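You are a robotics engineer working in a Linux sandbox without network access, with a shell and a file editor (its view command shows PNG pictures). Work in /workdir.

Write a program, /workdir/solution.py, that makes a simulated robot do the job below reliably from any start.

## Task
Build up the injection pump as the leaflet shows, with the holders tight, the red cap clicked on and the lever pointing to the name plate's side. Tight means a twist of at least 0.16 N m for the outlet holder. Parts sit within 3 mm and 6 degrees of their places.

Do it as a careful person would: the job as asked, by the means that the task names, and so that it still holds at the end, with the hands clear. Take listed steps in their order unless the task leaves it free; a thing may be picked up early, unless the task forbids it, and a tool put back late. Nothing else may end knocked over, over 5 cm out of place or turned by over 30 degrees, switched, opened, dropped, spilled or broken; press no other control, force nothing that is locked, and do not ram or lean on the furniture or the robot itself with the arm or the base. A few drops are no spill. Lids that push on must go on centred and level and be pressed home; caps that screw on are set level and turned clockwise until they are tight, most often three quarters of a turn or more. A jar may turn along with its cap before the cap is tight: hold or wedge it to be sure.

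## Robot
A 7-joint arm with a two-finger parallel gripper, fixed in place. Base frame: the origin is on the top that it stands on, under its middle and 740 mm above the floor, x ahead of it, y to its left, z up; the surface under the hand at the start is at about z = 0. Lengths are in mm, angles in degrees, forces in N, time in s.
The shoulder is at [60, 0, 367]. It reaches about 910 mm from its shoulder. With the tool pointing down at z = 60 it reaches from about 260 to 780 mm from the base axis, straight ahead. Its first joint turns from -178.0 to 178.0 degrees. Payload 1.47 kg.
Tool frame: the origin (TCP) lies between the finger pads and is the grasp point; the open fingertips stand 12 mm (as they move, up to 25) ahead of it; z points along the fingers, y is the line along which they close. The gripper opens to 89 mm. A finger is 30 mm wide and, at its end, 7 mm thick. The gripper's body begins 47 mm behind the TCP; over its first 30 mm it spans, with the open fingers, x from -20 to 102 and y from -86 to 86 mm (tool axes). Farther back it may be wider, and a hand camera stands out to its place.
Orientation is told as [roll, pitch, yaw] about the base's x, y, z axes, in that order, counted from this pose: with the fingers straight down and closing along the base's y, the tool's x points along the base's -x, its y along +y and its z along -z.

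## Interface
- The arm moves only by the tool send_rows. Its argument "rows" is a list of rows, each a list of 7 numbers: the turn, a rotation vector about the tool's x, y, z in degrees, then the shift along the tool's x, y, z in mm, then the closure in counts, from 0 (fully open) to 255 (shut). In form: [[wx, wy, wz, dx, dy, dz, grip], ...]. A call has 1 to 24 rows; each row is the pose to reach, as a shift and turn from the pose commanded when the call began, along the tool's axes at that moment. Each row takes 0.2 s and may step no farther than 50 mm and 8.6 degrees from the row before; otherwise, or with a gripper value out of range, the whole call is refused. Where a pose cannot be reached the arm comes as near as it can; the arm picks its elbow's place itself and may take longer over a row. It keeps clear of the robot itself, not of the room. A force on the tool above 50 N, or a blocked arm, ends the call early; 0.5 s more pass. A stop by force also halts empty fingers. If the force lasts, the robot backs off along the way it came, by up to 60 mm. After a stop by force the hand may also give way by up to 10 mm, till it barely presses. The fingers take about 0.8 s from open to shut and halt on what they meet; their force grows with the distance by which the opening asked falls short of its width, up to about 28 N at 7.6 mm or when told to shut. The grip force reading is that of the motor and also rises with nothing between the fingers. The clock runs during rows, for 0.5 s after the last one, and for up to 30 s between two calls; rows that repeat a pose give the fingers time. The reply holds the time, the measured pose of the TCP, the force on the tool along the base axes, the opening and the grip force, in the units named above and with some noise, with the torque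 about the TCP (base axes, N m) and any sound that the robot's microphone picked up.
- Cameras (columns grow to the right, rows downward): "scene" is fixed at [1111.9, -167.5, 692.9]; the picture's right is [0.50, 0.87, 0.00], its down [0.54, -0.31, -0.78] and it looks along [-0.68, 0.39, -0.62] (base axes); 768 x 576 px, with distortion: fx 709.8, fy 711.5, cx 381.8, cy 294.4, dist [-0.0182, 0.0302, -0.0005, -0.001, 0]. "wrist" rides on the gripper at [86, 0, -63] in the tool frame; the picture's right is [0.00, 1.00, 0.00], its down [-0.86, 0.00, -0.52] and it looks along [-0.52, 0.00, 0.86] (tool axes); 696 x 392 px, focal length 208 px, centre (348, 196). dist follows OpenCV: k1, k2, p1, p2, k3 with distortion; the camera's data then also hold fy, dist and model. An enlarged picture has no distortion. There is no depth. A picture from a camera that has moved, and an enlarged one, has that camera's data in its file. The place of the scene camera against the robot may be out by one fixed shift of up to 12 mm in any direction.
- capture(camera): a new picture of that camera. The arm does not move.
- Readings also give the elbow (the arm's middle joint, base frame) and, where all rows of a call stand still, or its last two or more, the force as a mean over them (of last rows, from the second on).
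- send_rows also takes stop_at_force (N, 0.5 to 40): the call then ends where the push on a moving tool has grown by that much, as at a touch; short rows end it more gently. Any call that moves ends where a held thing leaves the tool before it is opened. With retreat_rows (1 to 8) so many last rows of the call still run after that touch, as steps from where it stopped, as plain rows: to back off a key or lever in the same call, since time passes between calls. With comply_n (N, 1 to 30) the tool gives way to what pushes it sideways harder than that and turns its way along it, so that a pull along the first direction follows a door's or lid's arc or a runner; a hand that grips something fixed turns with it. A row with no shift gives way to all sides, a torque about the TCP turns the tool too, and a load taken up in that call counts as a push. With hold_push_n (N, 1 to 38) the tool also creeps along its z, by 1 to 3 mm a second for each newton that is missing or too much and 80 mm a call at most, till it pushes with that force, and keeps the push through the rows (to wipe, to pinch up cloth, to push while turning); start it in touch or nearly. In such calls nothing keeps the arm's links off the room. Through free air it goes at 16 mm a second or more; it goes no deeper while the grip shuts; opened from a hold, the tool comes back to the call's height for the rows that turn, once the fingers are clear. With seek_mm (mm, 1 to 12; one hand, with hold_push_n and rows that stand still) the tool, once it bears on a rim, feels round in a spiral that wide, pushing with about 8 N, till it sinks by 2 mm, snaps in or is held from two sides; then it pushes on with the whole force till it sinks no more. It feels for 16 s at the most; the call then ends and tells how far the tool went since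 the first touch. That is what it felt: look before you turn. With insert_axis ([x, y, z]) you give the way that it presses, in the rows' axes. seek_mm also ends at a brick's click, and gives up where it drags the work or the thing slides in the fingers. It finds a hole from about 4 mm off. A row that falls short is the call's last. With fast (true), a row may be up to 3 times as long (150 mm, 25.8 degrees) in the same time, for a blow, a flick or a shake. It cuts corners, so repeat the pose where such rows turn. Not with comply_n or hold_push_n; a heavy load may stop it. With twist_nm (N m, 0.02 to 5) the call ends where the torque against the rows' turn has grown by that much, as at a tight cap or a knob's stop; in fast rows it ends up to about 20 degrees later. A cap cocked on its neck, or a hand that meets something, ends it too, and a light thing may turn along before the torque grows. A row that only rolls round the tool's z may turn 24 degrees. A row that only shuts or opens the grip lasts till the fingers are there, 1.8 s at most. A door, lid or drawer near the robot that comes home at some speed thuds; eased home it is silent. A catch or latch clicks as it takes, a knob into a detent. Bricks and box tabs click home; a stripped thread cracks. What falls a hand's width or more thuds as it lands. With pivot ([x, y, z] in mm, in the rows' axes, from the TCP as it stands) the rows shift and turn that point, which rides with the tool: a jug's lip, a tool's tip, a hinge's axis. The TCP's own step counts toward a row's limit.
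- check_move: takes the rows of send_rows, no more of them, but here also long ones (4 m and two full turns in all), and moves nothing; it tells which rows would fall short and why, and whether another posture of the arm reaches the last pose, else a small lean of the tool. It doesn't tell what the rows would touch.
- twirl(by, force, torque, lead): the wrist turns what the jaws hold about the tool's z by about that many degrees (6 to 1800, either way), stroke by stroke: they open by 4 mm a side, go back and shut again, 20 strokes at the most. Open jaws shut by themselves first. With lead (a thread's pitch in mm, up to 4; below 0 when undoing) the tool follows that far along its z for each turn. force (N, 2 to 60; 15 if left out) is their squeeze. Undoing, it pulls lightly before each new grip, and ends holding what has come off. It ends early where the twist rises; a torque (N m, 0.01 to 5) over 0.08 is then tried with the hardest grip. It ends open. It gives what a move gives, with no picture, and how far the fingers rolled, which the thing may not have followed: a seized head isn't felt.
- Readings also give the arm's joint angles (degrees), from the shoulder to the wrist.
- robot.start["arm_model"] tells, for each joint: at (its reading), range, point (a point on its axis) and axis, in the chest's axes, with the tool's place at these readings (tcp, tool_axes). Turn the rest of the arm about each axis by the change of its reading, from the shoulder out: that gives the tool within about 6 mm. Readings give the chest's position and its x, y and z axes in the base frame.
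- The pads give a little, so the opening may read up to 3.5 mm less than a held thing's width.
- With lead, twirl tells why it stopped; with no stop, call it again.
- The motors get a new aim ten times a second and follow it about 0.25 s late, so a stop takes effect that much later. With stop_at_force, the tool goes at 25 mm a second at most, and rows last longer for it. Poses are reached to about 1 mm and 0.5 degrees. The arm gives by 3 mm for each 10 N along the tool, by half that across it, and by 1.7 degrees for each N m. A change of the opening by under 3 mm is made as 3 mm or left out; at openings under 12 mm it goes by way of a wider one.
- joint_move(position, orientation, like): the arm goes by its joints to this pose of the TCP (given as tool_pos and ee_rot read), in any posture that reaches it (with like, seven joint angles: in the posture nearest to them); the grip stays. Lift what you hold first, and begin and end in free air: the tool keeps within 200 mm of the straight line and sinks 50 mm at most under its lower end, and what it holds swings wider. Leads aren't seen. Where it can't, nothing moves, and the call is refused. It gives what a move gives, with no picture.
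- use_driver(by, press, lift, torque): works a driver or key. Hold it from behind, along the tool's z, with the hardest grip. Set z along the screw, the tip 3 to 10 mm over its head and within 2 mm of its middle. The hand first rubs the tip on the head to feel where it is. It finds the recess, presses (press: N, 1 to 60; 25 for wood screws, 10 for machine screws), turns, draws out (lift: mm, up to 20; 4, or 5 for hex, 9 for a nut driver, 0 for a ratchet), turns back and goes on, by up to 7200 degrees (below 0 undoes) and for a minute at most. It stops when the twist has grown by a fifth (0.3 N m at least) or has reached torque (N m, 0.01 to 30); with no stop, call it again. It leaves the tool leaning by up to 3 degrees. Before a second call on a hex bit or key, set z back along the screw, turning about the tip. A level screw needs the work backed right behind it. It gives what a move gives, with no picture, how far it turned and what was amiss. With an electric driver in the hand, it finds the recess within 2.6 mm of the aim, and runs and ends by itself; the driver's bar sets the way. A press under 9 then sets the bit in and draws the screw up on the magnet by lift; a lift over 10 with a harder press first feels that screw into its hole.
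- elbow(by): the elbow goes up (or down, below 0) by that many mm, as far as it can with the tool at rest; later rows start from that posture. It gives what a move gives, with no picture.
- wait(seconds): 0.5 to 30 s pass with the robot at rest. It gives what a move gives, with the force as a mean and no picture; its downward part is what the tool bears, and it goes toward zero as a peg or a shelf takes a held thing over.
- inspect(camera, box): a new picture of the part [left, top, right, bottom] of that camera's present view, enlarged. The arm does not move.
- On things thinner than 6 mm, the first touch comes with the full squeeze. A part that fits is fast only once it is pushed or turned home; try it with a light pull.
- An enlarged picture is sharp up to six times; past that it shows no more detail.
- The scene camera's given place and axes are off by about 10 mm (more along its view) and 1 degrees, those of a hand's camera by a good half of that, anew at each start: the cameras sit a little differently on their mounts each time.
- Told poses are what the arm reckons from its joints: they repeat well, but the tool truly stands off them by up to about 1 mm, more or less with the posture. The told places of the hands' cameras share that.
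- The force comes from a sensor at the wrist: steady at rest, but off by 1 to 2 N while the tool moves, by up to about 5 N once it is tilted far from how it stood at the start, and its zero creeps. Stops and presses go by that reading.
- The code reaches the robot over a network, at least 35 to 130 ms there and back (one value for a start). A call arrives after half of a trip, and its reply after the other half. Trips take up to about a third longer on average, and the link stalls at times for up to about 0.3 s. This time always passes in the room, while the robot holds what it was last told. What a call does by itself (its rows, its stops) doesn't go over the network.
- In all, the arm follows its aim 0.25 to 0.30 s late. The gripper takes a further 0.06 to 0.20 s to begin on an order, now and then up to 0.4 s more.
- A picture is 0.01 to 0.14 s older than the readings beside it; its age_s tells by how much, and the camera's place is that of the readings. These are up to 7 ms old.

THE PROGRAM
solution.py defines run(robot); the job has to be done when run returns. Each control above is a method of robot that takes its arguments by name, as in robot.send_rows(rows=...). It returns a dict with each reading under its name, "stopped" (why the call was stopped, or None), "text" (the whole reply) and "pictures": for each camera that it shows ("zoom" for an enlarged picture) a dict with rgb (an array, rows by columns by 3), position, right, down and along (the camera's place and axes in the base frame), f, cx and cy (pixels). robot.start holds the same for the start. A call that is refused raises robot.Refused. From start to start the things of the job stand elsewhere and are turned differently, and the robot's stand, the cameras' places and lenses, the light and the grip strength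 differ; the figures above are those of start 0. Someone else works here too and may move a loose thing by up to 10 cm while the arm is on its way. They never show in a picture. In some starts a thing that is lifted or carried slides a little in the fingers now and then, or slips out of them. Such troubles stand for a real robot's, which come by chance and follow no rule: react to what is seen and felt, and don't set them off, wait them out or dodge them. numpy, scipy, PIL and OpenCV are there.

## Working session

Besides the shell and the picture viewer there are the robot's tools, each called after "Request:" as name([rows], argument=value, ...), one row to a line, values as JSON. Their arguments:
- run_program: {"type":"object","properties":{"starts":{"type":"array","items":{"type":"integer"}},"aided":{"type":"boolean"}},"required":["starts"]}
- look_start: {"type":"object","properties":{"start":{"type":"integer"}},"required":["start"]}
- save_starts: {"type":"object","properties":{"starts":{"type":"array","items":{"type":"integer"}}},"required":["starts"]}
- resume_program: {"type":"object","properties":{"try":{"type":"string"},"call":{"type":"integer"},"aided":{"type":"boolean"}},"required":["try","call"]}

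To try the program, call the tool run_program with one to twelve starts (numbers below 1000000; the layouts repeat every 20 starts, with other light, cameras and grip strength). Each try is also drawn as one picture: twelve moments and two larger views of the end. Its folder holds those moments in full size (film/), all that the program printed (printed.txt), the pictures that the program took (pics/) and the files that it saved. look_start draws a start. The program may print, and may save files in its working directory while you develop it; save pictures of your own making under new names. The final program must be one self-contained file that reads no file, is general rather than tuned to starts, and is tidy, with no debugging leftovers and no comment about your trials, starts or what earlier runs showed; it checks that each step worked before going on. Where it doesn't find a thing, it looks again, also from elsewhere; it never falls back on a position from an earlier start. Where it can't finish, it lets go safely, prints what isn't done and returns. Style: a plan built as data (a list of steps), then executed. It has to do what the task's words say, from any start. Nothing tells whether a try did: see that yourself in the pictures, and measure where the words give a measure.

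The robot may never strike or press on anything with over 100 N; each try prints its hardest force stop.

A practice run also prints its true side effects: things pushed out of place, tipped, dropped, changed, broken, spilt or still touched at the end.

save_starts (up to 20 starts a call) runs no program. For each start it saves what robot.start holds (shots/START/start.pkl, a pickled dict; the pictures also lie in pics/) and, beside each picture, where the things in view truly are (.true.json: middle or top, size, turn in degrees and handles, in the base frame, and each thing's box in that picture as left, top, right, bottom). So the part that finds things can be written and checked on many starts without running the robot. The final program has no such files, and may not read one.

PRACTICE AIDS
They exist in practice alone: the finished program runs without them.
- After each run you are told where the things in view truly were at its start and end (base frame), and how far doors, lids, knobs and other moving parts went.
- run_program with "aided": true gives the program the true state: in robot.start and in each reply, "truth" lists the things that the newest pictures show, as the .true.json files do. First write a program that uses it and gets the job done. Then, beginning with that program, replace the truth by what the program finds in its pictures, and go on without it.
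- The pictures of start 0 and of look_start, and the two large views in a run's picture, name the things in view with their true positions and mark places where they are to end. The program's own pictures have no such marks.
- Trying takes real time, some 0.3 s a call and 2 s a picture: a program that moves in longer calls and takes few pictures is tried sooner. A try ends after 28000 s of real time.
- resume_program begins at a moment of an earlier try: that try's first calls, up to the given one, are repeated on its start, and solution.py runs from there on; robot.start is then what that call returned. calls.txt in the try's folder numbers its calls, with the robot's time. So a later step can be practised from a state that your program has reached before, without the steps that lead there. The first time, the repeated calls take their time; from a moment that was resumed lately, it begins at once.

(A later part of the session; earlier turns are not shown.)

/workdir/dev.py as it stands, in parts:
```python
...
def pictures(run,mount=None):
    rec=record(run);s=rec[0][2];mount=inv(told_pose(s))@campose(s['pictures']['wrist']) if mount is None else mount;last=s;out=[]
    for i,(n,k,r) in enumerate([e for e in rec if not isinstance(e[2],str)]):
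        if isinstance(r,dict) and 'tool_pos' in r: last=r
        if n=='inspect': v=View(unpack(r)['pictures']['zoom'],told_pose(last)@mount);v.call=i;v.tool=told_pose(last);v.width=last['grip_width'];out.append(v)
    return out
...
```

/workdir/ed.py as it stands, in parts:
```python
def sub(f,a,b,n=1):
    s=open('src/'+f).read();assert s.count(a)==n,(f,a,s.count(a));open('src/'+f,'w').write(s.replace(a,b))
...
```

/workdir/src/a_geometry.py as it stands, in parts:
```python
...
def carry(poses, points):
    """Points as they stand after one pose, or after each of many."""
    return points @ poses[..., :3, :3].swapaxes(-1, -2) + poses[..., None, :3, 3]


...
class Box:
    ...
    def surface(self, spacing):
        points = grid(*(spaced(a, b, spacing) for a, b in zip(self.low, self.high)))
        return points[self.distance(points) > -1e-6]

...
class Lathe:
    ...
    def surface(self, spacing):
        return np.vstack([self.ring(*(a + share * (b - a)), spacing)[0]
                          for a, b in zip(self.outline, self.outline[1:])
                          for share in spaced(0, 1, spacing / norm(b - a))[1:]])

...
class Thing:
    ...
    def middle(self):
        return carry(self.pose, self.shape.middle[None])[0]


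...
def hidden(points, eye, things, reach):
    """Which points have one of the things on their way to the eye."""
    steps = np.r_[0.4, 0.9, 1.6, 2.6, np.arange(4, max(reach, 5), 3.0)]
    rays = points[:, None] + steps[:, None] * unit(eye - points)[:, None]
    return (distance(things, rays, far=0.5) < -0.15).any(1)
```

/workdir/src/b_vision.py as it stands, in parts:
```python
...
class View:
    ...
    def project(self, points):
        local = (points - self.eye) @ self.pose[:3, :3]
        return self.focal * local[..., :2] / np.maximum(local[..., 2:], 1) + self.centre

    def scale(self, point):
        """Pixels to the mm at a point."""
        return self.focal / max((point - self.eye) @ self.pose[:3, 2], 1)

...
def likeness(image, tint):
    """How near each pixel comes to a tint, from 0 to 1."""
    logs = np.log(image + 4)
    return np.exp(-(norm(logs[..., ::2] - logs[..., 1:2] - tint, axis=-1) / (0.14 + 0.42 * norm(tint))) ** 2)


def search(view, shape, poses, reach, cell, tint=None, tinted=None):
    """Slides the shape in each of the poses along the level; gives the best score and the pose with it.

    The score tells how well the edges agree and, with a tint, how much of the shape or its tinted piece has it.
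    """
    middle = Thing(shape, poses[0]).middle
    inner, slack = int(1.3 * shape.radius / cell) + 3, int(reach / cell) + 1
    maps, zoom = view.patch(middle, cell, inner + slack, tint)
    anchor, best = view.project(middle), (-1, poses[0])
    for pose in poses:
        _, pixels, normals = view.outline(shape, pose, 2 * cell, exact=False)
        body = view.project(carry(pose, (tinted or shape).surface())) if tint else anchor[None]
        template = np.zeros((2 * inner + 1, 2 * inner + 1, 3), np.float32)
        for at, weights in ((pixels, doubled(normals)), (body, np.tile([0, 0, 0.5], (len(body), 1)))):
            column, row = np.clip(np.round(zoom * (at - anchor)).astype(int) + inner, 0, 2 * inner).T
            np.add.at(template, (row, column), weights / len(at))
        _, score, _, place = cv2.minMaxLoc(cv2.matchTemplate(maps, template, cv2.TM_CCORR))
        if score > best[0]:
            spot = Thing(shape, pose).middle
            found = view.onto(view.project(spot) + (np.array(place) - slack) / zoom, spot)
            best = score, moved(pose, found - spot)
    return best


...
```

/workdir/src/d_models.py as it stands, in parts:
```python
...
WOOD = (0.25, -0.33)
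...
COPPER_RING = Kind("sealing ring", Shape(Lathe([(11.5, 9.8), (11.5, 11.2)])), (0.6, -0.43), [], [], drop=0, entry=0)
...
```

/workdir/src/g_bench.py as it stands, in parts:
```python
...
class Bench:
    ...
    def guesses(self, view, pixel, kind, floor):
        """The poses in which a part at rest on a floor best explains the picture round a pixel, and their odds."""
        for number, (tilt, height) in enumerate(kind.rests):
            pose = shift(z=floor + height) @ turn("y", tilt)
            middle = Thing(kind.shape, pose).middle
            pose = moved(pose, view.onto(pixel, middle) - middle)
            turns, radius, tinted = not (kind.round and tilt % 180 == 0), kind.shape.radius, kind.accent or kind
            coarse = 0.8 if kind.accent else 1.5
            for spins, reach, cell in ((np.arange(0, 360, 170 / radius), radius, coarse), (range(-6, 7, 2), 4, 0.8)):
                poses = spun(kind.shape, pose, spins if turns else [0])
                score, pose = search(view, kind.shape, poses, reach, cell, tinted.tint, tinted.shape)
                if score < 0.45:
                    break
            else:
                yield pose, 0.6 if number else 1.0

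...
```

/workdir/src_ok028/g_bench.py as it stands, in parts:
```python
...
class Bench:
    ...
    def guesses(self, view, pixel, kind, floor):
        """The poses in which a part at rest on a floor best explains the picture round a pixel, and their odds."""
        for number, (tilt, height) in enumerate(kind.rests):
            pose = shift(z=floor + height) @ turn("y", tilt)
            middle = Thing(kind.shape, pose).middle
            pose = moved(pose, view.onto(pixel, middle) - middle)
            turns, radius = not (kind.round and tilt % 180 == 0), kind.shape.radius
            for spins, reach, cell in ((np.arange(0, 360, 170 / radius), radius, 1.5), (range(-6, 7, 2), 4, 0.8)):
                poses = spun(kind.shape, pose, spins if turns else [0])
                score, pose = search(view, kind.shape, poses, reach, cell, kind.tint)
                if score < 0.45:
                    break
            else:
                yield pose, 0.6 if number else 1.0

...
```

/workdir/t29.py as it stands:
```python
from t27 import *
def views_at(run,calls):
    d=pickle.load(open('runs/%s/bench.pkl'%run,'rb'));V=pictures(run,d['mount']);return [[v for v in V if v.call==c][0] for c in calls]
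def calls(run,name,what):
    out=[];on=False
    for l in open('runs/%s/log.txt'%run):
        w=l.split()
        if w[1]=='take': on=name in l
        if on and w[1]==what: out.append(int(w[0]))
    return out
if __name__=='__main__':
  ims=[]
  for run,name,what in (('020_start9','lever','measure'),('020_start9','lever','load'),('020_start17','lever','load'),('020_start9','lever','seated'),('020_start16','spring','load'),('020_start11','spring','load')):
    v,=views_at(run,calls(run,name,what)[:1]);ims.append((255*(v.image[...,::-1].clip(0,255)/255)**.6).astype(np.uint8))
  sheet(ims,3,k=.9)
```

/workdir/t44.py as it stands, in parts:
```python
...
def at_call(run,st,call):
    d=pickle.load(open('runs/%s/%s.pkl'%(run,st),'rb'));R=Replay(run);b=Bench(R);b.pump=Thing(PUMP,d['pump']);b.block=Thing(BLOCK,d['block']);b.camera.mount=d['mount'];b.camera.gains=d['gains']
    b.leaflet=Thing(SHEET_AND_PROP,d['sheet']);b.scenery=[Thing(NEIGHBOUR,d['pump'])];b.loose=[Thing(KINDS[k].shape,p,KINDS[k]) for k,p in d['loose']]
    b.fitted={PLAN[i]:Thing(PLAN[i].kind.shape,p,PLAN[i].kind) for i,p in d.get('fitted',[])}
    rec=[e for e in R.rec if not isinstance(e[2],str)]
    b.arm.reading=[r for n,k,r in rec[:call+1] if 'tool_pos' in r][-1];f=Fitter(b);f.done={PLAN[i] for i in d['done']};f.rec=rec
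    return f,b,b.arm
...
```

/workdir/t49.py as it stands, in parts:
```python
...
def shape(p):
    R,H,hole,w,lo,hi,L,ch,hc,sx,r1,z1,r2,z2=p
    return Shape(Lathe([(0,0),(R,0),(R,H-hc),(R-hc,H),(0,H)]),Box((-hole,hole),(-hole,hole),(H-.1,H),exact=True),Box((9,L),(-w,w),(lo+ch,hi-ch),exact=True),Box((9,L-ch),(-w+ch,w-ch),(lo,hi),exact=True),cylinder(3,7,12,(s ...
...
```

```bash
cd /workdir; cat src/h_grips.py
```

```text
# ------------------------------------------------------ choosing the grips

LIFT = 70.0           # the hand comes down on a part, and leaves with it, over this height
LEAST_GAP = 0.8


@dataclass
class Hold:
    """A way to hold a part: the tool's pose in the part's axes."""
    cost: float
    tool: np.ndarray
    width: float


def pad_places(band, tilt):
    """Poses of the tool in the band's axes, with the pads further and less far over the band."""
    tip, facing = fingertip(band.width), turn("y", tilt) @ FINGERS_DOWN
    corners = carry(facing, grid((-PAD_HALF_WIDTH, PAD_HALF_WIDTH), [0], (tip - PAD_LENGTH, tip)))
    side = 1 if facing[0, 2] > -1e-6 else -1
    for past, low in grid((3.5, 5, 7, 10, 15, 20, 26), (-9, -6, -4, -1, 2, 4, 6, 10, 16)):
        yield moved(facing, (side * (past - (side * corners[:, 0]).max()), 0, band.span[0] + low - corners[:, 2].min()))


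@lru_cache(maxsize=None)
def holds(kind):
    """The holds in which the pads bear on a band and nothing else touches the part, the firmest first."""
    found = []
    for band in kind.bands:
        tip, jaws = fingertip(band.width), hand(band.width)
        axis = grid([0], [0], np.arange(*band.span, 0.5))
        for tilt in band.tilts:
            for place in pad_places(band, tilt):
                x, _, z = carry(inv(place), axis).T
                touching = (abs(x) < PAD_HALF_WIDTH - 1) & (z < tip - 1) & (z > tip - PAD_LENGTH + 3)
                contact = 0.5 * touching.sum()
                if contact < min(15 if kind.heavy else 5, np.ptp(band.span) - 1):
                    continue
                for spin in band.spins:
                    tool = band.frame @ turn("z", spin) @ place
                    body = carry(inv(tool), kind.shape.surface(3.0))
                    gaps = jaws.distance(body, far=5)
                    if gaps.min() > -0.3 and (gaps[body[:, 2] < tip - PAD_LENGTH] > 2).all():
                        end_on = max(0, 1 - angle(tool[:3] @ (*EYE, 1) - kind.shape.middle, UP) / 30)
                        cost = ((60 if kind.heavy else 12) / contact + abs(x[touching].mean()) / 25 + 2.5 * end_on
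                                + angle(tool[:3, 2], -UP) / 60 + (tip - z[touching].mean()) / 60)
                        found.append(Hold(cost, tool, band.width))
    return sorted(found, key=lambda hold: hold.cost)


def pointing_at(point, spins, back):
    """Poses of the tool that point down at a point from so far back, upright and leaning every way."""
    leans = np.array([turn("ZYZ", (bearing, lean, spin - bearing)) for lean in (0, 7, 12, 17, 22, 28)
                      for spin in spins for bearing in range(0, 360 if lean else 1, 30)])
    return shift(*point) @ leans @ FINGERS_DOWN @ shift(z=-back)


def way_up(tools):
    """The steepest way up along which the pads slide past what is between them."""
    across = tools[..., :3, 1]
    return unit(UP - across * across[..., 2:])


@dataclass
class Approach:
    """A working pose of the tool, and the posture in which the arm comes down to it."""
    cost: float
    tool: np.ndarray
    posture: np.ndarray
    opening: float
    rise: float

    @property
    def above(self):
        return moved(self.tool, self.rise * way_up(self.tool))


class Planner:
    """Finds how a part can be taken so that it can also be put where it is wanted."""

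    def __init__(self, bench):
        self.bench, self.arm = bench, bench.arm
        self.failed, self.slid = [], []

    def gaps(self, tools, width, opening, rise, obstacles):
        """For each working pose, the hand's gaps above the bench and from things at several heights over it."""
        corners = np.vstack([Shape(piece).corners for size in (width, opening) for piece in hand(size).pieces])
        gaps = [np.where((tools[:, 2, 2] < 0.1) & (way_up(tools)[:, 2] > 0.7), carry(tools, corners)[..., 2].min(1), 0)]
        for height, size in ((0, opening), (0, width), (12, opening), (25, opening), (45, opening), (rise, opening)):
            live = np.min(gaps, 0) > LEAST_GAP
            gaps.append(np.zeros(len(tools)))
            if live.any():
                gaps[-1][live] = self.arm.room(moved(tools[live], height * way_up(tools[live])), size, obstacles)
        return np.array(gaps)

    def approaches(self, tools, extra, width, rise, part=None, spare=0.4):
        """For each row of a table of working poses, the best approach to one of them, or None.

        Spare, from 0 to 1, is how much room is kept for what is not known yet.
        """
        flat, obstacles = tools.reshape(-1, 4, 4), self.bench.obstacles(but=part)
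        costs, openings = np.full(len(flat), np.inf), np.zeros(len(flat))
        for slack, price in ((11, 0), (5, 1)) if width else ((0, 0),):
            rated = np.flatnonzero(np.repeat(costs.reshape(tools.shape[:2]).min(1) > 2.5, tools.shape[1]))
            opening = min(round(width + slack), int(FULL_OPENING))
            if len(rated):
                gaps = self.gaps(flat[rated], width, opening, rise, obstacles)
                cost = price + (1.2 / np.maximum(gaps, 0.1)).sum(0) + (angle(flat[rated, :3, 2], -UP) / 65) ** 2
                better = (gaps.min(0) > LEAST_GAP + spare) & (cost < costs[rated])
                costs[rated[better]], openings[rated[better]] = cost[better], opening
        costs += np.broadcast_to(extra, tools.shape[:2]).ravel()
        for other, price in self.failed:
            apart = norm(flat - other, axis=1)
            costs[(apart[:, 3] < 25) & (apart[:, :3].max(1) < 0.2)] += price
        live, postures = np.flatnonzero(np.isfinite(costs)), np.zeros((len(flat), 7))
        if len(live):
            postures[live], efforts = self.arm.postures_for(moved(flat[live], rise * way_up(flat[live])), [flat[live]], spare)
            costs[live] += efforts / 500
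        best = costs.reshape(tools.shape[:2]).argmin(1) + tools.shape[1] * np.arange(len(tools))
        return [Approach(costs[at], flat[at], postures[at], openings[at], rise) if np.isfinite(costs[at]) else None
                for at in best]

    def deliveries(self, kind, tools, width, goal, part=None, spare=1.0):
        """For each pose of the tool in the part's axes, the best approach that takes the part to the goal."""
        places = [(moved(pose @ spin, drop * UP), drop / 8) for pose in goal.poses for spin in kind.turns
                  for drop in goal.drops]
        poses, extra = map(np.array, zip(*places))
        return self.approaches(poses @ tools[:, None], extra, width, goal.rise, part, spare)

    def pickup(self, part, goal, without=None):
        """The cheapest approach to a part from which it can be taken to the goal, and the width gripped."""
        kind, without, best, better_than = part.kind, without or part, None, np.inf
        for width in (band.width for band in kind.bands):
            listed, batch = [hold for hold in holds(kind) if hold.width == width], 8 if kind.round else 60
            for first in range(0, len(listed), batch):
                if listed[first].cost + 2 > better_than:
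                    break
                tools = np.array([hold.tool for hold in listed[first:first + batch]])
                picks = self.approaches(part.pose @ kind.turns @ tools[:, None], 0, width, LIFT, without)
                live = [at for at, pick in enumerate(picks) if pick]
                for at, put in zip(live, self.deliveries(kind, tools[live], width, goal, without) if live else []):
                    cost = listed[first + at].cost + picks[at].cost + (put.cost if put else np.inf)
                    if cost < better_than:
                        best, better_than = (replace(picks[at], cost=cost), width), cost
        return best

    def strokes(self, part):
        """Shifts that slide a part, with little rolling, to where it can be gripped; the best first."""
        axis, body = part.pose[:3, 2], carry(part.pose, part.shape.surface())
        lying, obstacles, rated = abs(axis[2]) < 0.9, self.bench.obstacles(but=part), []
        listed = [hold for hold in holds(part.kind) if hold.width == part.kind.bands[0].width]
        tools = (part.pose @ part.kind.turns @ np.array([hold.tool for hold in listed[::7]])[:, None]).reshape(-1, 4, 4)
        tools = tools[self.gaps(tools, listed[0].width, listed[0].width, LIFT, [])[0] > LEAST_GAP]
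        for spin, length in grid(range(0, 360, 15 if lying else 30), (20, 40, 70, 110, 160, 210)):
            stroke = length * turn("z", spin)[:3, :3] @ (unit(axis * (1, 1, 0)) if lying else (1, 0, 0))
            rolling = abs(np.sin(np.radians(spin))) if lying else 0
            path = body + spaced(0, 1, 10 / length)[:, None, None] * stroke
            on_bench = BENCH_TOP.distance(carry(inv(self.bench.pump.pose), path[-1] * (1, 1, 0)) - 15 * UP).max() < -14
            gaps = distance(obstacles, path + 2 * UP).min(1)
            if on_bench and gaps.min() > min(gaps[0], 2) - 1:
                pick, = self.approaches(moved(tools, stroke)[None], 0, listed[0].width, LIFT, part, spare=1)
                if pick:
                    repeats = sum(angle(stroke, earlier) < 30 for earlier in self.slid)
                    rated.append((pick.cost + repeats - gaps[-1] / 15 + length * (0.005 + 0.03 * rolling), stroke))
        return [stroke for _, stroke in sorted(rated, key=lambda pair: pair[0])]

    def sweep(self, thing, tools, opening, strokes):
        """An approach to one of the tool's poses at a thing, and the first of the strokes that it can make from there."""
        obstacles = self.bench.obstacles(but=thing)
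        for stroke in strokes:
            usable = tools
            for share in spaced(0, 1, 40 / norm(stroke)):
                if len(usable):
                    usable = usable[self.arm.room(moved(usable, share * stroke - 4 * UP), opening, obstacles) > 1.5]
            if len(usable):
                usable = usable[np.isfinite(self.arm.postures_for(usable, [moved(usable, stroke)], 0)[1])]
            approach, = self.approaches(usable[None], 0, opening, LIFT, thing) if len(usable) else [None]
            if approach:
                return replace(approach, opening=opening), stroke

    def drag(self, part):
        """A sweep that slides a part under the fingertips; they straddle a part that could roll."""
        axis, band = part.pose[:3, 2], part.kind.bands[0]
        if abs(axis[2]) < 0.9:
            core, opening = part.pose[:3] @ (0, 0, np.mean(band.span), 1), round(0.55 * band.width)
            tools = pointing_at(core, heading(axis) + np.array([0, 180]), fingertip(opening) + 0.42 * band.width)
        else:
            top, opening = (*part.pose[:2, 3], carry(part.pose, part.shape.corners)[:, 2].max()), 0
            tools = pointing_at(top, range(0, 360, 20), fingertip(opening))
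        return self.sweep(part, tools, opening, self.strokes(part))

    def push_block(self, part):
        """A sweep that pushes the block a little away from a part close beside it."""
        block = self.bench.block
        place = carry(inv(block.pose), part.middle[None])[0]
        apart = (np.clip(place, BLOCK.low, BLOCK.high) - place)[:2]
        axis = abs(apart).argmax()
        frame = block.pose @ turn("z", 90 * axis + 180 * (apart[axis] < 0))
        way, body = frame[:3, 0], carry(block.pose, BLOCK.surface())
        others = [thing for thing in self.bench.obstacles(but=block)
                  if thing is not part and not (thing.kind and thing.middle[2] > BLOCK.high[2])]
        strokes = [length * way for length in (44, 34, 26) if distance(others, body + length * way).min() > 1]
        for tip in carry(frame, grid([-BLOCK.high[axis] - 25], (0, -25, 25), (34, 40))) if 1 < norm(apart) < 60 else []:
            sweep = self.sweep(block, pointing_at(tip, heading(way) + np.array([0, 180]), fingertip(0)), 0, strokes)
            if sweep:
                return sweep


@dataclass
class Goal:
    """Poses for a part, any of which will do; it may be let go from the heights in drops."""
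    poses: list
    drops: tuple = (0,)
    rise: float = LIFT
```

```bash
cd /workdir; cat src/i_fitter.py
```

```text
# ---------------------------------------------------------- doing the job

class Handler:
    """Takes parts and puts them down."""

    def __init__(self, bench):
        self.bench, self.arm, self.camera = bench, bench.arm, bench.camera
        self.planner = Planner(bench)
        self.held_width, self.block_moved = None, False

    def reach(self, approach):
        """Takes the tool to the place above a working pose."""
        if not self.arm.travel(approach.above, approach.posture):
            self.planner.failed.append((approach.tool, np.inf))
            raise Trouble("no way leads there")

    def descend(self, tool):
        """Brings the empty hand down to a working pose, and gives up at a touch."""
        start = self.arm.pose
        for height, stride in ((8, 10), (0, 2)):
            goal = moved(tool, height * way_up(tool))
            if self.arm.line(goal, stride, stop_at_force=10) and norm(between(self.arm.pose, tool)[:3]) > 2.5:
                self.planner.failed.append((tool, 5))
                self.arm.line(start)
                raise Trouble("the hand met something on its way down")
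            if not self.arm.reading["stopped"]:
                self.arm.trim(goal)

    def leave(self, opening, rise):
        """Lets go and draws the hand up."""
        self.arm.held = None
        self.arm.grip(opening)
        self.arm.line(moved(self.arm.pose, rise * way_up(self.arm.pose)), 10)

    def grips_well(self):
        return -4.5 < self.arm.reading["grip_width"] - self.held_width < 2

    def check_grip(self):
        if not self.grips_well():
            raise Trouble("the part is not in the hand")

    def take(self, part, approach, width):
        """Takes a part; tells whether it did, which it does not where things have moved."""
        bench, hold = self.bench, inv(part.pose) @ approach.tool
        self.arm.grip(approach.opening)
        self.reach(approach)
        if not bench.measure(part):
            bench.loose.remove(part)
            bench.look_for_missing(part.middle)
            return False
        tool = part.pose @ hold
        if self.planner.gaps(tool[None], width, approach.opening, LIFT, bench.obstacles(but=part)).min() < LEAST_GAP:
            return False
        self.descend(tool)
        self.arm.grip(0)
        bench.loose.remove(part)
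        self.arm.held, self.held_width = replace(part, pose=inv(self.arm.pose) @ part.pose), width
        self.arm.held.pose = moved(self.arm.held.pose, (0, (inv(hold) - self.arm.held.pose)[1, 3], 0))
        note("grip", width, self.arm.reading["grip_width"], between(self.arm.pose, tool))  #DBG
        self.check_grip()
        if self.arm.line(moved(self.arm.pose, LIFT * way_up(tool)), 8, stop_at_force=25, comply_n=3):
            self.leave(approach.opening, LIFT)
            raise Trouble("the part did not come up with the hand")
        self.check_grip()
        return True

    def bring(self, goal):
        """Carries the held part to above the goal; gives the approach and the pose that it will give the part."""
        arm = self.arm
        for _ in range(6):
            planned = arm.held.pose
            approach, = self.planner.deliveries(arm.held.kind, inv(planned)[None], self.held_width, goal, spare=0)
            if not approach:
                break
            note("bring %.1f tilt %.0f" % (approach.cost, angle(approach.tool[:3, 2], -UP)), approach.posture.round())  #DBG
            if not arm.travel(approach.above, approach.posture):
                self.planner.failed.append((approach.tool, np.inf))
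                continue
            self.check_grip()
            if not self.bench.measure_load():
                raise Trouble("the part has shifted in the hand")
            aim = approach.tool @ planned
            tool = aim @ inv(arm.held.pose)
            gaps = self.planner.gaps(tool[None], self.held_width, approach.opening, goal.rise, self.bench.obstacles())
            if gaps.min() > LEAST_GAP and norm(between(tool, approach.tool)[3:]) < 12:
                return approach, aim
        raise Trouble("the part cannot be put in place as it is held")

    def lower(self, aim, start, force=8.0):
        """Lowers the held part toward a pose, gently from the height start; gives the height that is left."""
        tool = aim @ inv(self.arm.held.pose)
        if not self.arm.line(moved(tool, start * UP), 8, stop_at_force=force):
            self.arm.trim(moved(tool, start * UP))
            self.arm.line(tool, 2, stop_at_force=force, comply_n=2)
        self.check_grip()
        note("lower", (self.arm.reading["stopped"] or "")[:30], self.arm.pose[:3, 3] - tool[:3, 3], self.arm.reading["contact_force"])  #DBG
        return self.arm.pose[2, 3] - tool[2, 3]

    def set_down(self, goal):
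        """Puts the held part on the bench."""
        approach, aim = self.bring(goal)
        self.lower(aim, 8, force=5)
        part = replace(self.arm.held, pose=aim)
        self.leave(approach.opening, approach.rise)
        self.bench.loose.append(part)

    def resting_poses(self, kind):
        """Poses for a part on free spots of the bench, each way of lying or standing in turn."""
        spots = list(self.bench.free_spots())[:2]
        for tilt, height in kind.rests[:1] + [rest for rest in kind.rests[1:] if 45 < rest[0] < 135]:
            pose = shift(z=height) @ turn("y", tilt)
            spins = range(0, 360 if tilt % 180 or not kind.round else 1, 45)
            for spot in spots:
                yield from spun(kind.shape, moved(pose, (spot - Thing(kind.shape, pose).middle) * (1, 1, 0)), spins)

    def plan_relay(self, part, goal):
        """A place on the bench to which a part can be taken, and from which it can go on to the goal."""
        for pose in self.resting_poses(part.kind):
            stop = Goal([pose])
            pickup = self.planner.pickup(part, stop)
            if pickup and self.planner.pickup(replace(part, pose=pose), goal, without=part):
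                return part, pickup, stop

    def plan_clearing(self, part):
        """A way to take a neighbour of the part out of its way."""
        for other in sorted(self.bench.loose, key=lambda other: norm(other.middle - part.middle)):
            if other is not part and norm(other.middle - part.middle) < 130 and other.middle[2] < 35:
                stop = Goal(list(self.resting_poses(other.kind))[:8])
                pickup = stop.poses and self.planner.pickup(other, stop)
                if pickup:
                    return other, pickup, stop

    def plan_move(self, parts, goal):
        """The next part to move, how to take it and where it goes: to the goal if that can be."""
        for part in parts:
            pickup = self.planner.pickup(part, goal)
            if pickup:
                return part, pickup, goal
        for part in parts:
            move = self.plan_relay(part, goal) or self.plan_clearing(part)
            if move:
                return move

    def slide(self, approach, stroke, press=0):
        """Makes a stroke along the bench with the fingertips, which may press on what is under them."""
        arm = self.arm
        note("drag", press, stroke.round(), approach.tool[:3, 3], approach.tool[:3, 2])  #DBG
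        self.planner.slid.append(stroke)
        arm.grip(approach.opening)
        self.reach(approach)
        self.descend(moved(approach.tool, (10 if press else 0) * UP))
        if press:
            arm.line(moved(approach.tool, -12 * UP), 2, stop_at_force=0.8 * press)
            arm.send([np.zeros(6)] * 8, hold_push_n=press, insert_axis=arm.downward)
        arm.line(moved(arm.pose, stroke), 2, stop_at_force=press + 15)
        note("dragged", arm.pose[:3, 3] - approach.tool[:3, 3], arm.reading["contact_force"], arm.reading["stopped"])  #DBG
        self.leave(approach.opening, LIFT)
        arm.grip(FULL_OPENING / 2)

    def make_room(self, parts):
        """Frees one of the parts, which cannot be gripped where they are. The block is moved once at most."""
        for part in parts:
            if not self.block_moved and (sweep := self.planner.push_block(part)):
                self.slide(*sweep)
                self.block_moved = True
                return self.bench.survey()
            if sweep := self.planner.drag(part):
                self.slide(*sweep, press=14 if part.kind.heavy else 6)
                self.bench.loose.remove(part)
                return self.bench.look_for_missing(part.middle + sweep[1] / 2)
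        raise Trouble(f"the {parts[0].kind.name} cannot be gripped where it is")

    def fetch(self, kind, goal):
        """Ends with a part of this kind in the hand, held so that it can be taken to the goal."""
        for _ in range(10):
            parts = [part for part in self.bench.loose if part.kind is kind]
            if not parts:
                raise Trouble(f"no {kind.name} is to be seen")
            move = self.plan_move(sorted(parts, key=lambda part: abs(norm(part.middle[:2]) - 480)), goal)
            if not move:
                self.make_room(parts)
                continue
            part, pickup, stop = move
            note("take", part.kind.name, part.middle.round(), "direct" if stop is goal else "RELAY", "cost %.1f tilt %.0f/%.0f w%.0f" % (pickup[0].cost, angle(pickup[0].tool[:3, 2], -UP), angle(pickup[0].tool[:3, 2], -part.pose[:3, 2]), pickup[1]))  #DBG
            if self.take(part, *pickup):
                if stop is goal:
                    return
                self.set_down(stop)
        raise Trouble(f"the {kind.name} could not be taken")

    def free_hand(self):
        """Leaves the hand empty and above the bench, with any part that it held put down."""
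        arm = self.arm
        if arm.held and self.grips_well():
            poses = list(self.resting_poses(arm.held.kind))
            try:
                return self.set_down(Goal(poses[::max(1, len(poses) // 12)], (0, 6)))
            except Trouble:
                if self.grips_well():
                    arm.line(moved(arm.pose, -arm.pose[2, 3] * UP), 8, stop_at_force=5)
        if arm.held:
            self.leave(arm.width + 8, 50)


class Fitter(Handler):
    """Carries out the steps of the plan."""
    HOLDER_TORQUE = 0.25
    PLAY = 2.3  # a part that is seen less than this above its place is in it
    ATTEMPTS = 6

    def __init__(self, bench):
        super().__init__(bench)
        self.done = set()

    def feel_in(self, aim):
        """Feels for the seat with a part that has met its rim; gives the height that is left."""
        arm = self.arm
        arm.send([np.zeros(6)] * 6, hold_push_n=6, seek_mm=3, insert_axis=arm.downward)
        self.check_grip()
        note("seek", arm.reading["stopped"], (arm.pose @ arm.held.pose)[:3, 3] - aim[:3, 3])  #DBG
        self.bench.measure_load()
        return (arm.pose @ arm.held.pose)[2, 3] - aim[2, 3]

    def insert(self, step, goal):
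        """Sets the held part into its seat and lets go of it."""
        kind, bench = step.kind, self.bench
        seat = bench.pump.pose @ step.seat
        for _ in range(4):
            approach, aim = self.bring(goal)
            drop = aim[2, 3] - seat[2, 3]
            aim = bench.pump_from_here(seat[:3, 3] + kind.entry * UP) @ inv(bench.pump.pose) @ aim
            if self.lower(aim, kind.entry + 4 - drop) < 2.5 or self.feel_in(aim) + drop < kind.drop + 2.5:
                return self.leave(approach.opening, max(approach.rise, 60))
            self.arm.line(moved(self.arm.pose, (approach.above[2, 3] - self.arm.pose[2, 3]) * UP), 8)
        raise Trouble(f"the {kind.name} does not go in")

    def look_at_seat(self, step):
        """How surely the step's part shows in its seat from here, and its pose in the seat's axes."""
        kind, bench = step.kind, self.bench
        seat = bench.pump_from_here((bench.pump.pose @ step.seat)[:3, 3] + kind.entry * UP) @ step.seat
        view = self.camera.picture(seat[:3, 3] + (kind.shape.high[2] - 8) * UP, 32)
        covers, fits = bench.covers(but=bench.fitted.get(step)), []
        heights = np.r_[0, np.arange(-10 if kind.heavy else -3, min(kind.entry, 18), 0.5)]
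        for rises, leans, doubt in (([0], [0], 0), (heights, [0], 0), (heights, steps_to(12, 3), 0.08)):
            poses = about_middle(kind.shape, seat, twist(grid([0], [0], rises, leans, leans, [0])))
            guess = likeliest(view, kind.shape, poses, covers)
            share, pose = refine([view], kind.shape, guess, (0.7, 0.7, 1, 1.5, 1.5, 2), covers)
            fits.append((share - doubt, pose))
        share, pose = best_of(fits)
        seen = evidence(view, Thing(kind.shape, pose, kind), covers)
        note("seated %.2f" % share, between(seat, pose), "e %.2f c %.2f slant %.0f" % (seen.edges, seen.colour, angle(view.eye - seat[:3, 3], UP)))  #DBG
        if seen.colour < 0.15 or seen.edges < 0.35 or norm(between(seat, pose)[:2]) > 4:
            share = 0
        return share * min(1, angle(view.eye - seat[:3, 3], UP) / 18), inv(seat) @ pose

    def face_seat(self, step):
        spot = self.bench.at(*step.seat[:3, 3] + 30 * UP)
        if not self.camera.face(spot, 230, slants=(34, 48, 22), side=-self.bench.pump.pose[:3, 1]):
            raise Trouble("the pump cannot be looked over")

    def book(self, step, share, offset):
        """Books the step's part as it was seen in its seat, or as missing there."""
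        bench = self.bench
        bench.fitted.pop(step, None)
        if share > 0.5:
            offset = shift(z=offset[2, 3]) if angle(offset[:3, 2], UP) < 4 else offset
            part = bench.fitted[step] = Thing(step.kind.shape, bench.pump.pose @ step.seat @ offset, step.kind)
            bench.loose = [other for other in bench.loose if norm(other.middle - part.middle) > 10]
        if share <= 0.5 or not self.is_home(step):
            self.done.discard(step)

    def check_seat(self, step):
        """Looks at the step's part from here, and from the side where that leaves a doubt."""
        looks = [self.look_at_seat(step)]
        if looks[0][0] < 0.68:
            self.face_seat(step)
            looks.append(self.look_at_seat(step))
        self.book(step, *best_of(looks))

    def height(self, step):
        """How far any of the step's part stands above where the plan sets it."""
        if step not in self.bench.fitted:
            raise Trouble(f"the {step.kind.name} is not in its seat")
        points, seat = step.kind.shape.surface(), self.bench.pump.pose @ step.seat
        return (carry(self.bench.fitted[step].pose, points) - carry(seat, points))[:, 2].max()

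    def is_home(self, step):
        return self.height(step) < (-5 if step.finish == "tighten" else self.PLAY)

    def work_on_top(self, step, depth, width):
        """Takes the tool above a part in its seat, pointing down; gives the approach that puts the fingertips at a depth."""
        top = self.bench.pump.pose @ step.seat @ shift(z=step.kind.shape.high[2] - depth + fingertip(width))
        tools = np.array([top @ turn("z", spin) @ FINGERS_DOWN for spin in range(0, 360, 30)])
        approach, = self.planner.approaches(tools[None], 0, width, 45, self.bench.fitted[step])
        if not approach:
            raise Trouble(f"the top of the {step.kind.name} is out of reach")
        self.reach(approach)
        return approach

    def press(self, step, force):
        """Pushes a part home with the shut fingertips, till it clicks or bears the force."""
        arm, height = self.arm, self.height(step)
        arm.grip(0)
        approach = self.work_on_top(step, -height, 0)
        tool = self.bench.pump_from_here(approach.tool[:3, 3]) @ inv(self.bench.pump.pose) @ approach.tool
        self.descend(moved(tool, 4 * UP))
        for depth in (height + 0.35 * force, height + 0.6 * force):
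            stopped = arm.line(moved(tool, -depth * UP), 1, stop_at_force=force)
            note("press", arm.pose[:3, 3] - tool[:3, 3], arm.reading["contact_force"], stopped, arm.reading.get("heard"))  #DBG
            if stopped or "snap" in str(arm.reading.get("heard")):
                break
        arm.line(moved(tool, 55 * UP), 10)
        arm.grip(50)
        self.check_seat(step)

    def tighten(self, step):
        """Screws a holder down by its hexagon."""
        height = self.height(step)
        self.arm.grip(44)
        approach = self.work_on_top(step, 32 - height, 33)
        self.descend(self.bench.pump_from_here(approach.tool[:3, 3]) @ inv(self.bench.pump.pose) @ approach.tool)
        for _ in range(3):
            reply = self.arm.call("twirl", by=1800, force=25, torque=self.HOLDER_TORQUE, lead=1.5)
            note("twirl", reply["stopped"], reply["fingers rolled"], reply["strokes"], reply["torque"])  #DBG
            if reply["stopped"]:
                break
        self.leave(44, 70)
        self.check_seat(step)
        if "torque" not in (reply["stopped"] or ""):
            raise Trouble("the holder does not get tight")

    def place(self, step):
        kind, seat = step.kind, self.bench.pump.pose @ step.seat
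        goal = Goal([seat], sorted({0, kind.drop / 2, kind.drop}), kind.entry + 22)
        self.fetch(kind, goal)
        self.insert(step, goal)
        self.check_seat(step)

    def carry_out(self, step):
        """Fits the step's part; one that sticks above its place is taken out and set in again."""
        for _ in range(3):
            if step not in self.bench.fitted:
                self.place(step)
            if step.finish == "press" or self.height(step) >= self.PLAY:
                self.press(step, 40 if step.finish == "press" else 15)
            if self.height(step) < self.PLAY:
                break
            self.bench.loose.append(self.bench.fitted.pop(step))
        if step.finish == "tighten":
            self.tighten(step)
        if not self.is_home(step):
            raise Trouble(f"the {step.kind.name} is not home")
        self.done.add(step)
        self.planner = Planner(self.bench)

    def review(self):
        """Looks the pump over: is the topmost part in each place still there, or the next one there already?"""
        bench = self.bench
        for place in sorted({tuple(step.seat[:2, 3]) for step in PLAN}):
            stack = [step for step in PLAN if tuple(step.seat[:2, 3]) == place]
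            count = sum(step in bench.fitted for step in stack)
            self.face_seat(stack[max(count - 1, 0)])
            for step in stack[:count + 1][::-1]:
                self.book(step, *self.look_at_seat(step))
                if step in bench.fitted:
                    break

    def recover(self):
        """After a trouble: frees the hand and finds out anew where things are."""
        where = self.arm.pose[:3, 3] * (1, 1, 0)
        self.free_hand()
        if distance([self.bench.pump], where + 30 * UP, far=100) < 60:
            self.review()
        self.bench.look_for_missing(where)

    def next_step(self):
        return next((step for step in PLAN if step not in self.done), None)

    def work(self):
        """Carries out the steps in their order; one that goes wrong is tried again."""
        troubles, troubled = dict.fromkeys(PLAN, 0), False
        while (step := self.next_step()) and troubles[step] < self.ATTEMPTS:
            try:
                if not self.bench.block:
                    self.bench.explore()
                elif troubled:
                    self.recover()
                else:
                    note("==", step.name, "t=%.0f" % self.arm.reading["time"])  #DBG
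                    snap(self)  #DBG
                    self.carry_out(step)
                if not self.next_step():
                    self.review()
                troubled = False
            except (Trouble, self.arm.robot.Refused) as trouble:
                print(f"{step.name}: {trouble}")
                note("TROUBLE", trouble)  #DBG
                troubles[step] += 1
                troubled = True


def run(robot):
    fitter = Fitter(Bench(robot))
    fitter.work()
    fitter.free_hand()
    undone = [step.name for step in PLAN if step not in fitter.done]
    print(f"Not done: {', '.join(undone)}." if undone else "The pump is built up.")
```

```bash
cd /workdir; cat t60.py; cat t44.py; cat res.py; cat dbg.py; cat exp.py; ls runs | tail -20
```

```text
from t44 import *
P=np.array([551,362,11.])
for run,st,cs in (('034_start313','bench',(4,8,12,16,19,22)),('033_start313','state391',(254,281,367,370,385,857))):
    f,b,a=at_call(run,st,1);V={v.call:v for v in pictures(run,b.camera.mount)}
    for c in cs:
        a.reading=[r for n,k,r in f.rec[:c+1] if 'tool_pos' in r][-1];v=V[c];v.image*=b.camera.gains.astype(np.float32);LOG.clear();t0=time.time()
        part=b.identify(v,P+(4,3,0));print(c,part and (part.kind.name,part.middle.round(1),part.pose[:3,2].round(2)),[('%.0f'%angle(p.pose[:3,2],UP),'e%.2f'%s.edges,bool(clear)) for pt,p,s,clear,w in LOG if p.kind is VALVE],'%.1f'%(time.time()-t0))
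b.loose.append(Thing(VALVE.shape,moved(turn('z',69)@shift(z=11.5)@turn('y',90),(551-16*.358,362-16*.934,0)),VALVE));part=b.loose[-1];print(part.middle)
step=PLAN[5];goal=Goal([b.pump.pose@step.seat],[0,2,4],31);t0=time.time();m=f.plan_move([part],goal);print(m and (m[1][0].cost,m[2] is goal),time.time()-t0)
for fn in (f.planner.push_block,f.planner.drag): t0=time.time();s=fn(part);print(s and s[1],time.time()-t0)
from t29 import *
def at_call(run,st,call):
    d=pickle.load(open('runs/%s/%s.pkl'%(run,st),'rb'));R=Replay(run);b=Bench(R);b.pump=Thing(PUMP,d['pump']);b.block=Thing(BLOCK,d['block']);b.camera.mount=d['mount'];b.camera.gains=d['gains']
    b.leaflet=Thing(SHEET_AND_PROP,d['sheet']);b.scenery=[Thing(NEIGHBOUR,d['pump'])];b.loose=[Thing(KINDS[k].shape,p,KINDS[k]) for k,p in d['loose']]
    b.fitted={PLAN[i]:Thing(PLAN[i].kind.shape,p,PLAN[i].kind) for i,p in d.get('fitted',[])}
    rec=[e for e in R.rec if not isinstance(e[2],str)]
    b.arm.reading=[r for n,k,r in rec[:call+1] if 'tool_pos' in r][-1];f=Fitter(b);f.done={PLAN[i] for i in d['done']};f.rec=rec
    return f,b,b.arm
if __name__=='__main__':
  for st,call in (('state527',528),('state556',557)):
    f,b,a=at_call('026_start137',st,call);step=PLAN[13];kind=CAP;part=[p for p in b.loose if p.kind is CAP][0]
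    ap,w=f.planner.pickup(part,Goal([b.pump.pose@step.seat],sorted({0,kind.drop/2,kind.drop}),kind.entry+22))
    ends=np.array([a.posture,ap.posture]);print(ends.round(),a.body_room(ends),a.link_room(ends),ap.above[:3,3],a.pose[:3,3])
    for route in a.routes(ap.posture):
        legs=list(zip([ends[0]]+route,route));print(np.array([a.leg_room(*l,ends) for l in legs]),end=' ')
    print()
"""python res.py RUN STATEFILE [body.py] -> builds solution.py that resumes with that state"""
import pickle,sys,os,glob
run,st=sys.argv[1:3];first=pickle.load(open('runs/%s/record.pkl'%run,'rb'))[2]
first={k:v for k,v in first.items() if k!='text'};first['pictures']={'wrist':{k:v for k,v in first['pictures']['wrist'].items() if k!='rgb'}}
d=pickle.load(open('runs/%s/%s.pkl'%(run,st),'rb'))
body=open(sys.argv[3]).read() if len(sys.argv)>3 else "    f.work();print('done',len(f.done))\n"
open('exp2.py','w').write('def run(robot):\n    f=revive(robot,*_pk.loads(%r));b=f.bench;a=f.arm;robot=a.robot\n'%pickle.dumps((first,d))+body)
os.system('sh build.sh exp2.py')
LOG=[]
NOTE={'f':None,'robot':None}
def note(*a):
    r=NOTE['robot'];line=('%4d '%r.n if r else '')+' '.join(map(str,a))
    if NOTE['f']: NOTE['f'].write(line+'\n');NOTE['f'].flush()
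    else: print(line)
def snap(f):
    import pickle
    b=f.bench;r=NOTE['robot']
    if r is None: return
    pickle.dump(dict(mount=b.camera.mount,gains=b.camera.gains,pump=b.pump.pose,block=b.block.pose if b.block else None,sheet=b.leaflet.pose,loose=[(KINDS.index(p.kind),p.pose) for p in b.loose],
      fitted=[(PLAN.index(s),t.pose) for s,t in b.fitted.items()],done=[PLAN.index(s) for s in f.done],opening=f.arm.opening),open('state%d.pkl'%r.n,'wb'))
    import os,shutil
    if not os.path.exists('bench.pkl'): shutil.copy('state%d.pkl'%r.n,'bench.pkl');note('loose',len(b.loose))
def revive(robot,first,d):
    now=robot.start;first['pictures']['wrist']['rgb']=np.zeros((392,696,3),np.uint8);robot.start=first
    robot=Recorder(robot);NOTE.update(f=open('log.txt','w'),robot=robot)
    b=Bench(robot);b.arm.reading=robot.wait(seconds=.5);b.pump=Thing(PUMP,d['pump']);b.block=Thing(BLOCK,d['block']);b.camera.mount=d['mount'];b.camera.gains=d['gains']
    b.leaflet=Thing(SHEET_AND_PROP,d['sheet']);b.scenery=[Thing(NEIGHBOUR,d['pump'])];b.loose=[Thing(KINDS[k].shape,p,KINDS[k]) for k,p in d['loose']]
    b.fitted={PLAN[i]:Thing(PLAN[i].kind.shape,p,PLAN[i].kind) for i,p in d.get('fitted',[])};b.arm.opening=d.get('opening',0)
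    f=Fitter(b);f.done={PLAN[i] for i in d.get('done',[])};_pk.dump(d,open('bench.pkl','wb'));return f
_run=run
def run(robot):
    robot=Recorder(robot);NOTE.update(f=open('log.txt','w'),robot=robot)
    _run(robot)
028_start209
028_start211
028_start214
029_start205
030_start205
031_start202
032_start202
033_start300
033_start302
033_start305
033_start308
033_start310
033_start312
033_start313
033_start315
033_start316
033_start317
033_start318
033_start319
034_start313
```

```bash
cd /workdir; cat ed.py; OMP_NUM_THREADS=1 python t60.py 2>&1 | cut -c1-220
```

```text
def sub(f,a,b,n=1):
    s=open('src/'+f).read();assert s.count(a)==n,(f,a,s.count(a));open('src/'+f,'w').write(s.replace(a,b))
def cut(f,a,b,new):
    """replace from the start of a up to the start of b"""
    s=open('src/'+f).read();assert s.count(a)==1,(f,a,s.count(a));i=s.index(a);j=s.index(b,i+1) if b else len(s);open('src/'+f,'w').write(s[:i]+new+s[j:])
4 None [('90', 'e0.04', False), ('50', 'e0.15', True), ('131', 'e0.20', True)] 2.7
8 ('delivery valve', array([551. , 362.1,  11.5]), array([0.35, 0.94, 0.  ])) [('90', 'e0.61', True), ('131', 'e0.06', True)] 2.6
12 ('delivery valve', array([550.9, 362. ,  11.5]), array([ 0.35,  0.94, -0.  ])) [('90', 'e0.57', True), ('50', 'e0.14', False), ('131', 'e-0.09', False)] 2.6
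16 ('delivery valve', array([551.1, 362.1,  11.5]), array([ 0.35,  0.94, -0.  ])) [('90', 'e0.56', True), ('131', 'e-0.04', False)] 2.5
19 None [('90', 'e0.30', False), ('50', 'e0.41', False), ('131', 'e0.41', False)] 2.6
22 ('delivery valve', array([550.6, 362.2,  11.4]), array([0.35, 0.94, 0.  ])) [('90', 'e0.57', True), ('50', 'e-0.02', False), ('131', 'e0.12', False)] 2.5
254 None [('90', 'e0.64', False)] 2.5
281 None [('90', 'e0.43', False), ('50', 'e0.09', False)] 2.5
367 None [('90', 'e0.33', True), ('50', 'e0.06', False)] 2.5
370 None [('90', 'e0.30', True)] 2.4
385 None [('90', 'e0.31', False)] 2.4
857 ('delivery valve', array([551.1, 362.3,  11.5]), array([0.35, 0.94, 0.  ])) [('90', 'e0.38', True), ('50', 'e0.10', False), ('131', 'e0.17', False)] 2.5
[551.01 361.99  11.5 ]
(np.float64(8.399337378839366), True) 2.6918141841888428
[  0.21 -44.    -0.  ] 0.49737071990966797
[18.27  8.13  0.  ] 4.657794713973999
```

```bash
cd /workdir; cat > t61.py <<'E'
from t44 import *
P=np.array([551,362,11.]);ims=[]
for run,st,cs in (('034_start313','bench',(4,8,19)),('033_start313','state391',(254,367,385))):
    f,b,a=at_call(run,st,1);V={v.call:v for v in pictures(run,b.camera.mount)}
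    for c in cs:
        v=V[c];v.image*=b.camera.gains.astype(np.float32)
        cell,half=0.25,140;zoom=1/(cell*v.scale(P));warp=np.c_[zoom*np.eye(2),half-zoom*v.project(P)]
        im=cv2.warpAffine(v.image,warp,(2*half+1,)*2)
        l=likeness(im,COPPER_RING.tint);w=likeness(im,WOOD)
        ims.append(np.vstack([im.clip(0,255),np.dstack([l*255]*3),np.dstack([np.clip(l-w,0,1)*255*1.5]*3).clip(0,255)]))
cv2.imwrite('my/a.png',np.hstack(ims)[...,::-1].astype(np.uint8))
E
OMP_NUM_THREADS=1 python t61.py
```

```text
(no output)
```

View /workdir/my/a.png

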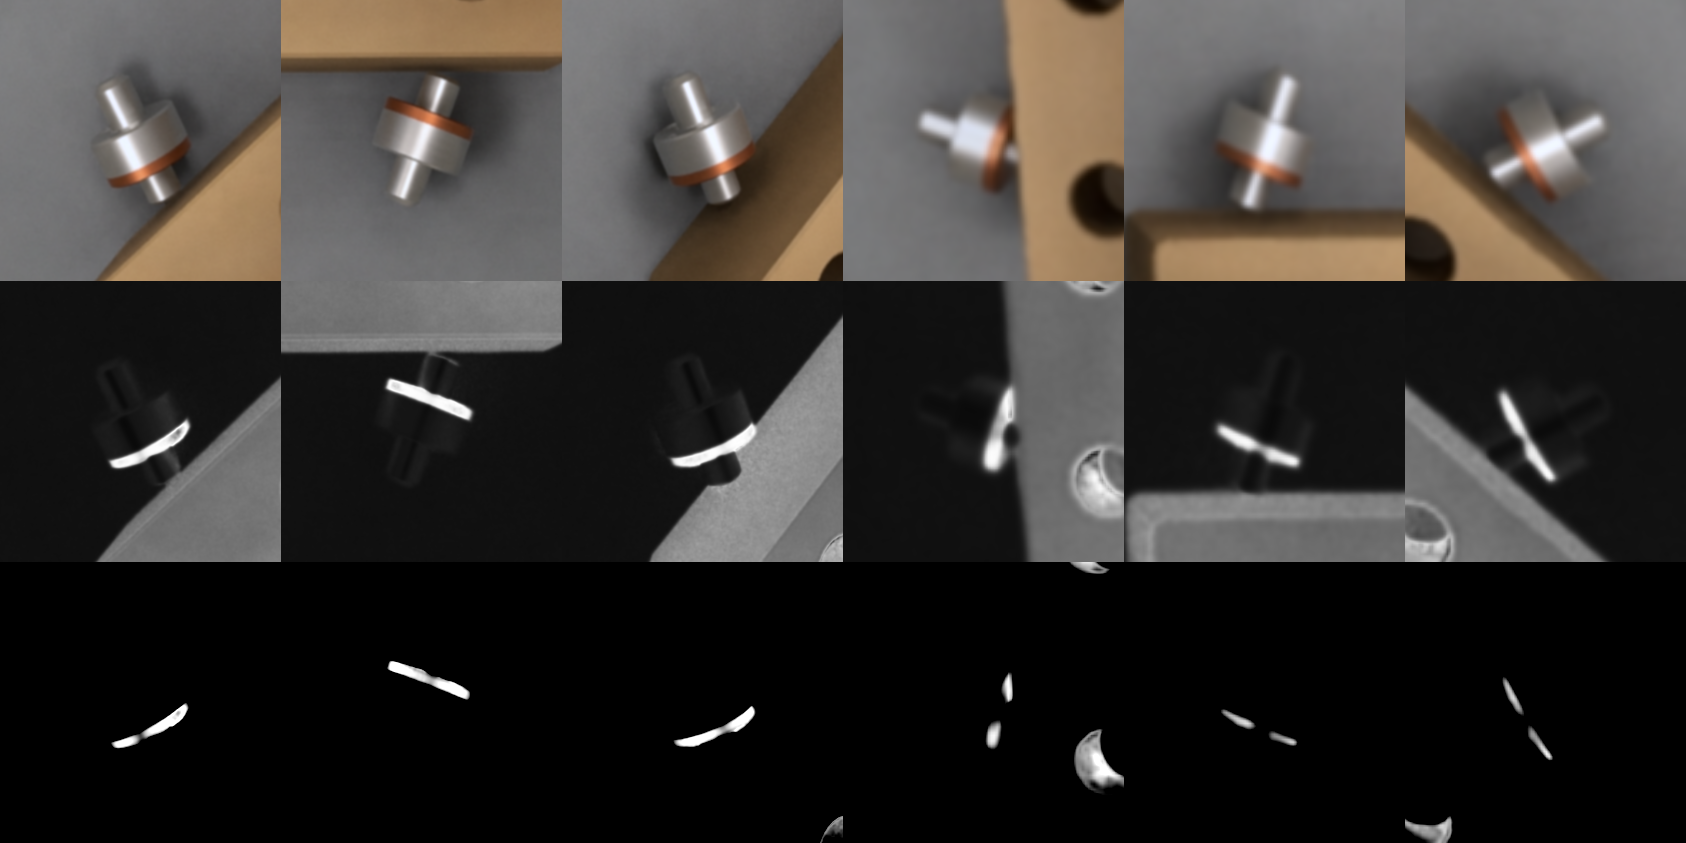

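```bash
cd /workdir; cat > e1.py <<'E'
from ed import *
sub('b_vision.py',"""        body = view.project(carry(pose, (tinted or shape).surface())) if tint else anchor[None]
""","""        body = carry(pose, (tinted or shape).surface()) if tint else middle[None]
        body = view.project(body[~hidden(body, view.eye, [Thing(shape, pose)], 8)] if tinted else body)
""")
sub('g_bench.py',"""            turns, radius, tinted = not (kind.round and tilt % 180 == 0), kind.shape.radius, kind.accent or kind
            coarse = 0.8 if kind.accent else 1.5
""","""            turns, radius = not (kind.round and tilt % 180 == 0), kind.shape.radius
            coarse, *colour = (0.8, kind.accent.tint, kind.accent.shape) if kind.accent else (1.5, kind.tint)
""")
sub('g_bench.py',"reach, cell, tinted.tint, tinted.shape)","reach, cell, *colour)")
E
python e1.py; sh build.sh; head -12 t29.py; OMP_NUM_THREADS=1 python t60.py 2>&1 | cut -c1-220
```

```text
from t27 import *
def views_at(run,calls):
    d=pickle.load(open('runs/%s/bench.pkl'%run,'rb'));V=pictures(run,d['mount']);return [[v for v in V if v.call==c][0] for c in calls]
def calls(run,name,what):
    out=[];on=False
    for l in open('runs/%s/log.txt'%run):
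        w=l.split()
        if w[1]=='take': on=name in l
        if on and w[1]==what: out.append(int(w[0]))
    return out
if __name__=='__main__':
  ims=[]
4 None [('90', 'e0.38', True), ('50', 'e0.26', True), ('131', 'e0.20', True)] 3.0
8 ('delivery valve', array([551. , 362.1,  11.5]), array([0.35, 0.94, 0.  ])) [('90', 'e0.61', True), ('131', 'e0.22', True)] 2.7
12 ('delivery valve', array([550.9, 362. ,  11.5]), array([ 0.35,  0.94, -0.  ])) [('90', 'e0.57', True), ('50', 'e0.14', False), ('131', 'e0.20', True)] 2.7
16 ('delivery valve', array([551.1, 362.1,  11.5]), array([ 0.35,  0.94, -0.  ])) [('90', 'e0.56', True), ('50', 'e0.15', False), ('131', 'e0.19', False)] 2.8
19 ('delivery valve', array([551.1, 362.3,  11.5]), array([ 0.34,  0.94, -0.  ])) [('90', 'e0.47', True), ('50', 'e0.31', True), ('131', 'e0.41', False)] 2.8
22 ('delivery valve', array([550.6, 362.2,  11.4]), array([ 0.35,  0.94, -0.  ])) [('90', 'e0.58', True), ('50', 'e0.14', True), ('131', 'e0.30', True)] 2.9
254 None [('90', 'e0.62', False), ('50', 'e0.02', False), ('131', 'e0.27', True)] 2.9
281 None [('89', 'e0.48', False), ('50', 'e0.11', False), ('131', 'e0.13', False)] 2.8
367 None [('90', 'e0.34', True), ('50', 'e0.14', False), ('131', 'e0.11', False)] 2.8
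370 None [('90', 'e0.15', False), ('50', 'e0.05', False), ('131', 'e0.13', False)] 2.8
385 None [('90', 'e0.35', True), ('50', 'e0.04', False), ('131', 'e0.09', False)] 2.8
857 ('delivery valve', array([551.1, 362.3,  11.5]), array([0.35, 0.94, 0.  ])) [('90', 'e0.38', True), ('50', 'e0.12', False), ('131', 'e0.10', False)] 2.9
[551.01 361.99  11.5 ]
(np.float64(8.399337378839366), True) 2.9986813068389893
[  0.21 -44.    -0.  ] 0.6057548522949219
[18.27  8.13  0.  ] 5.002466201782227
```

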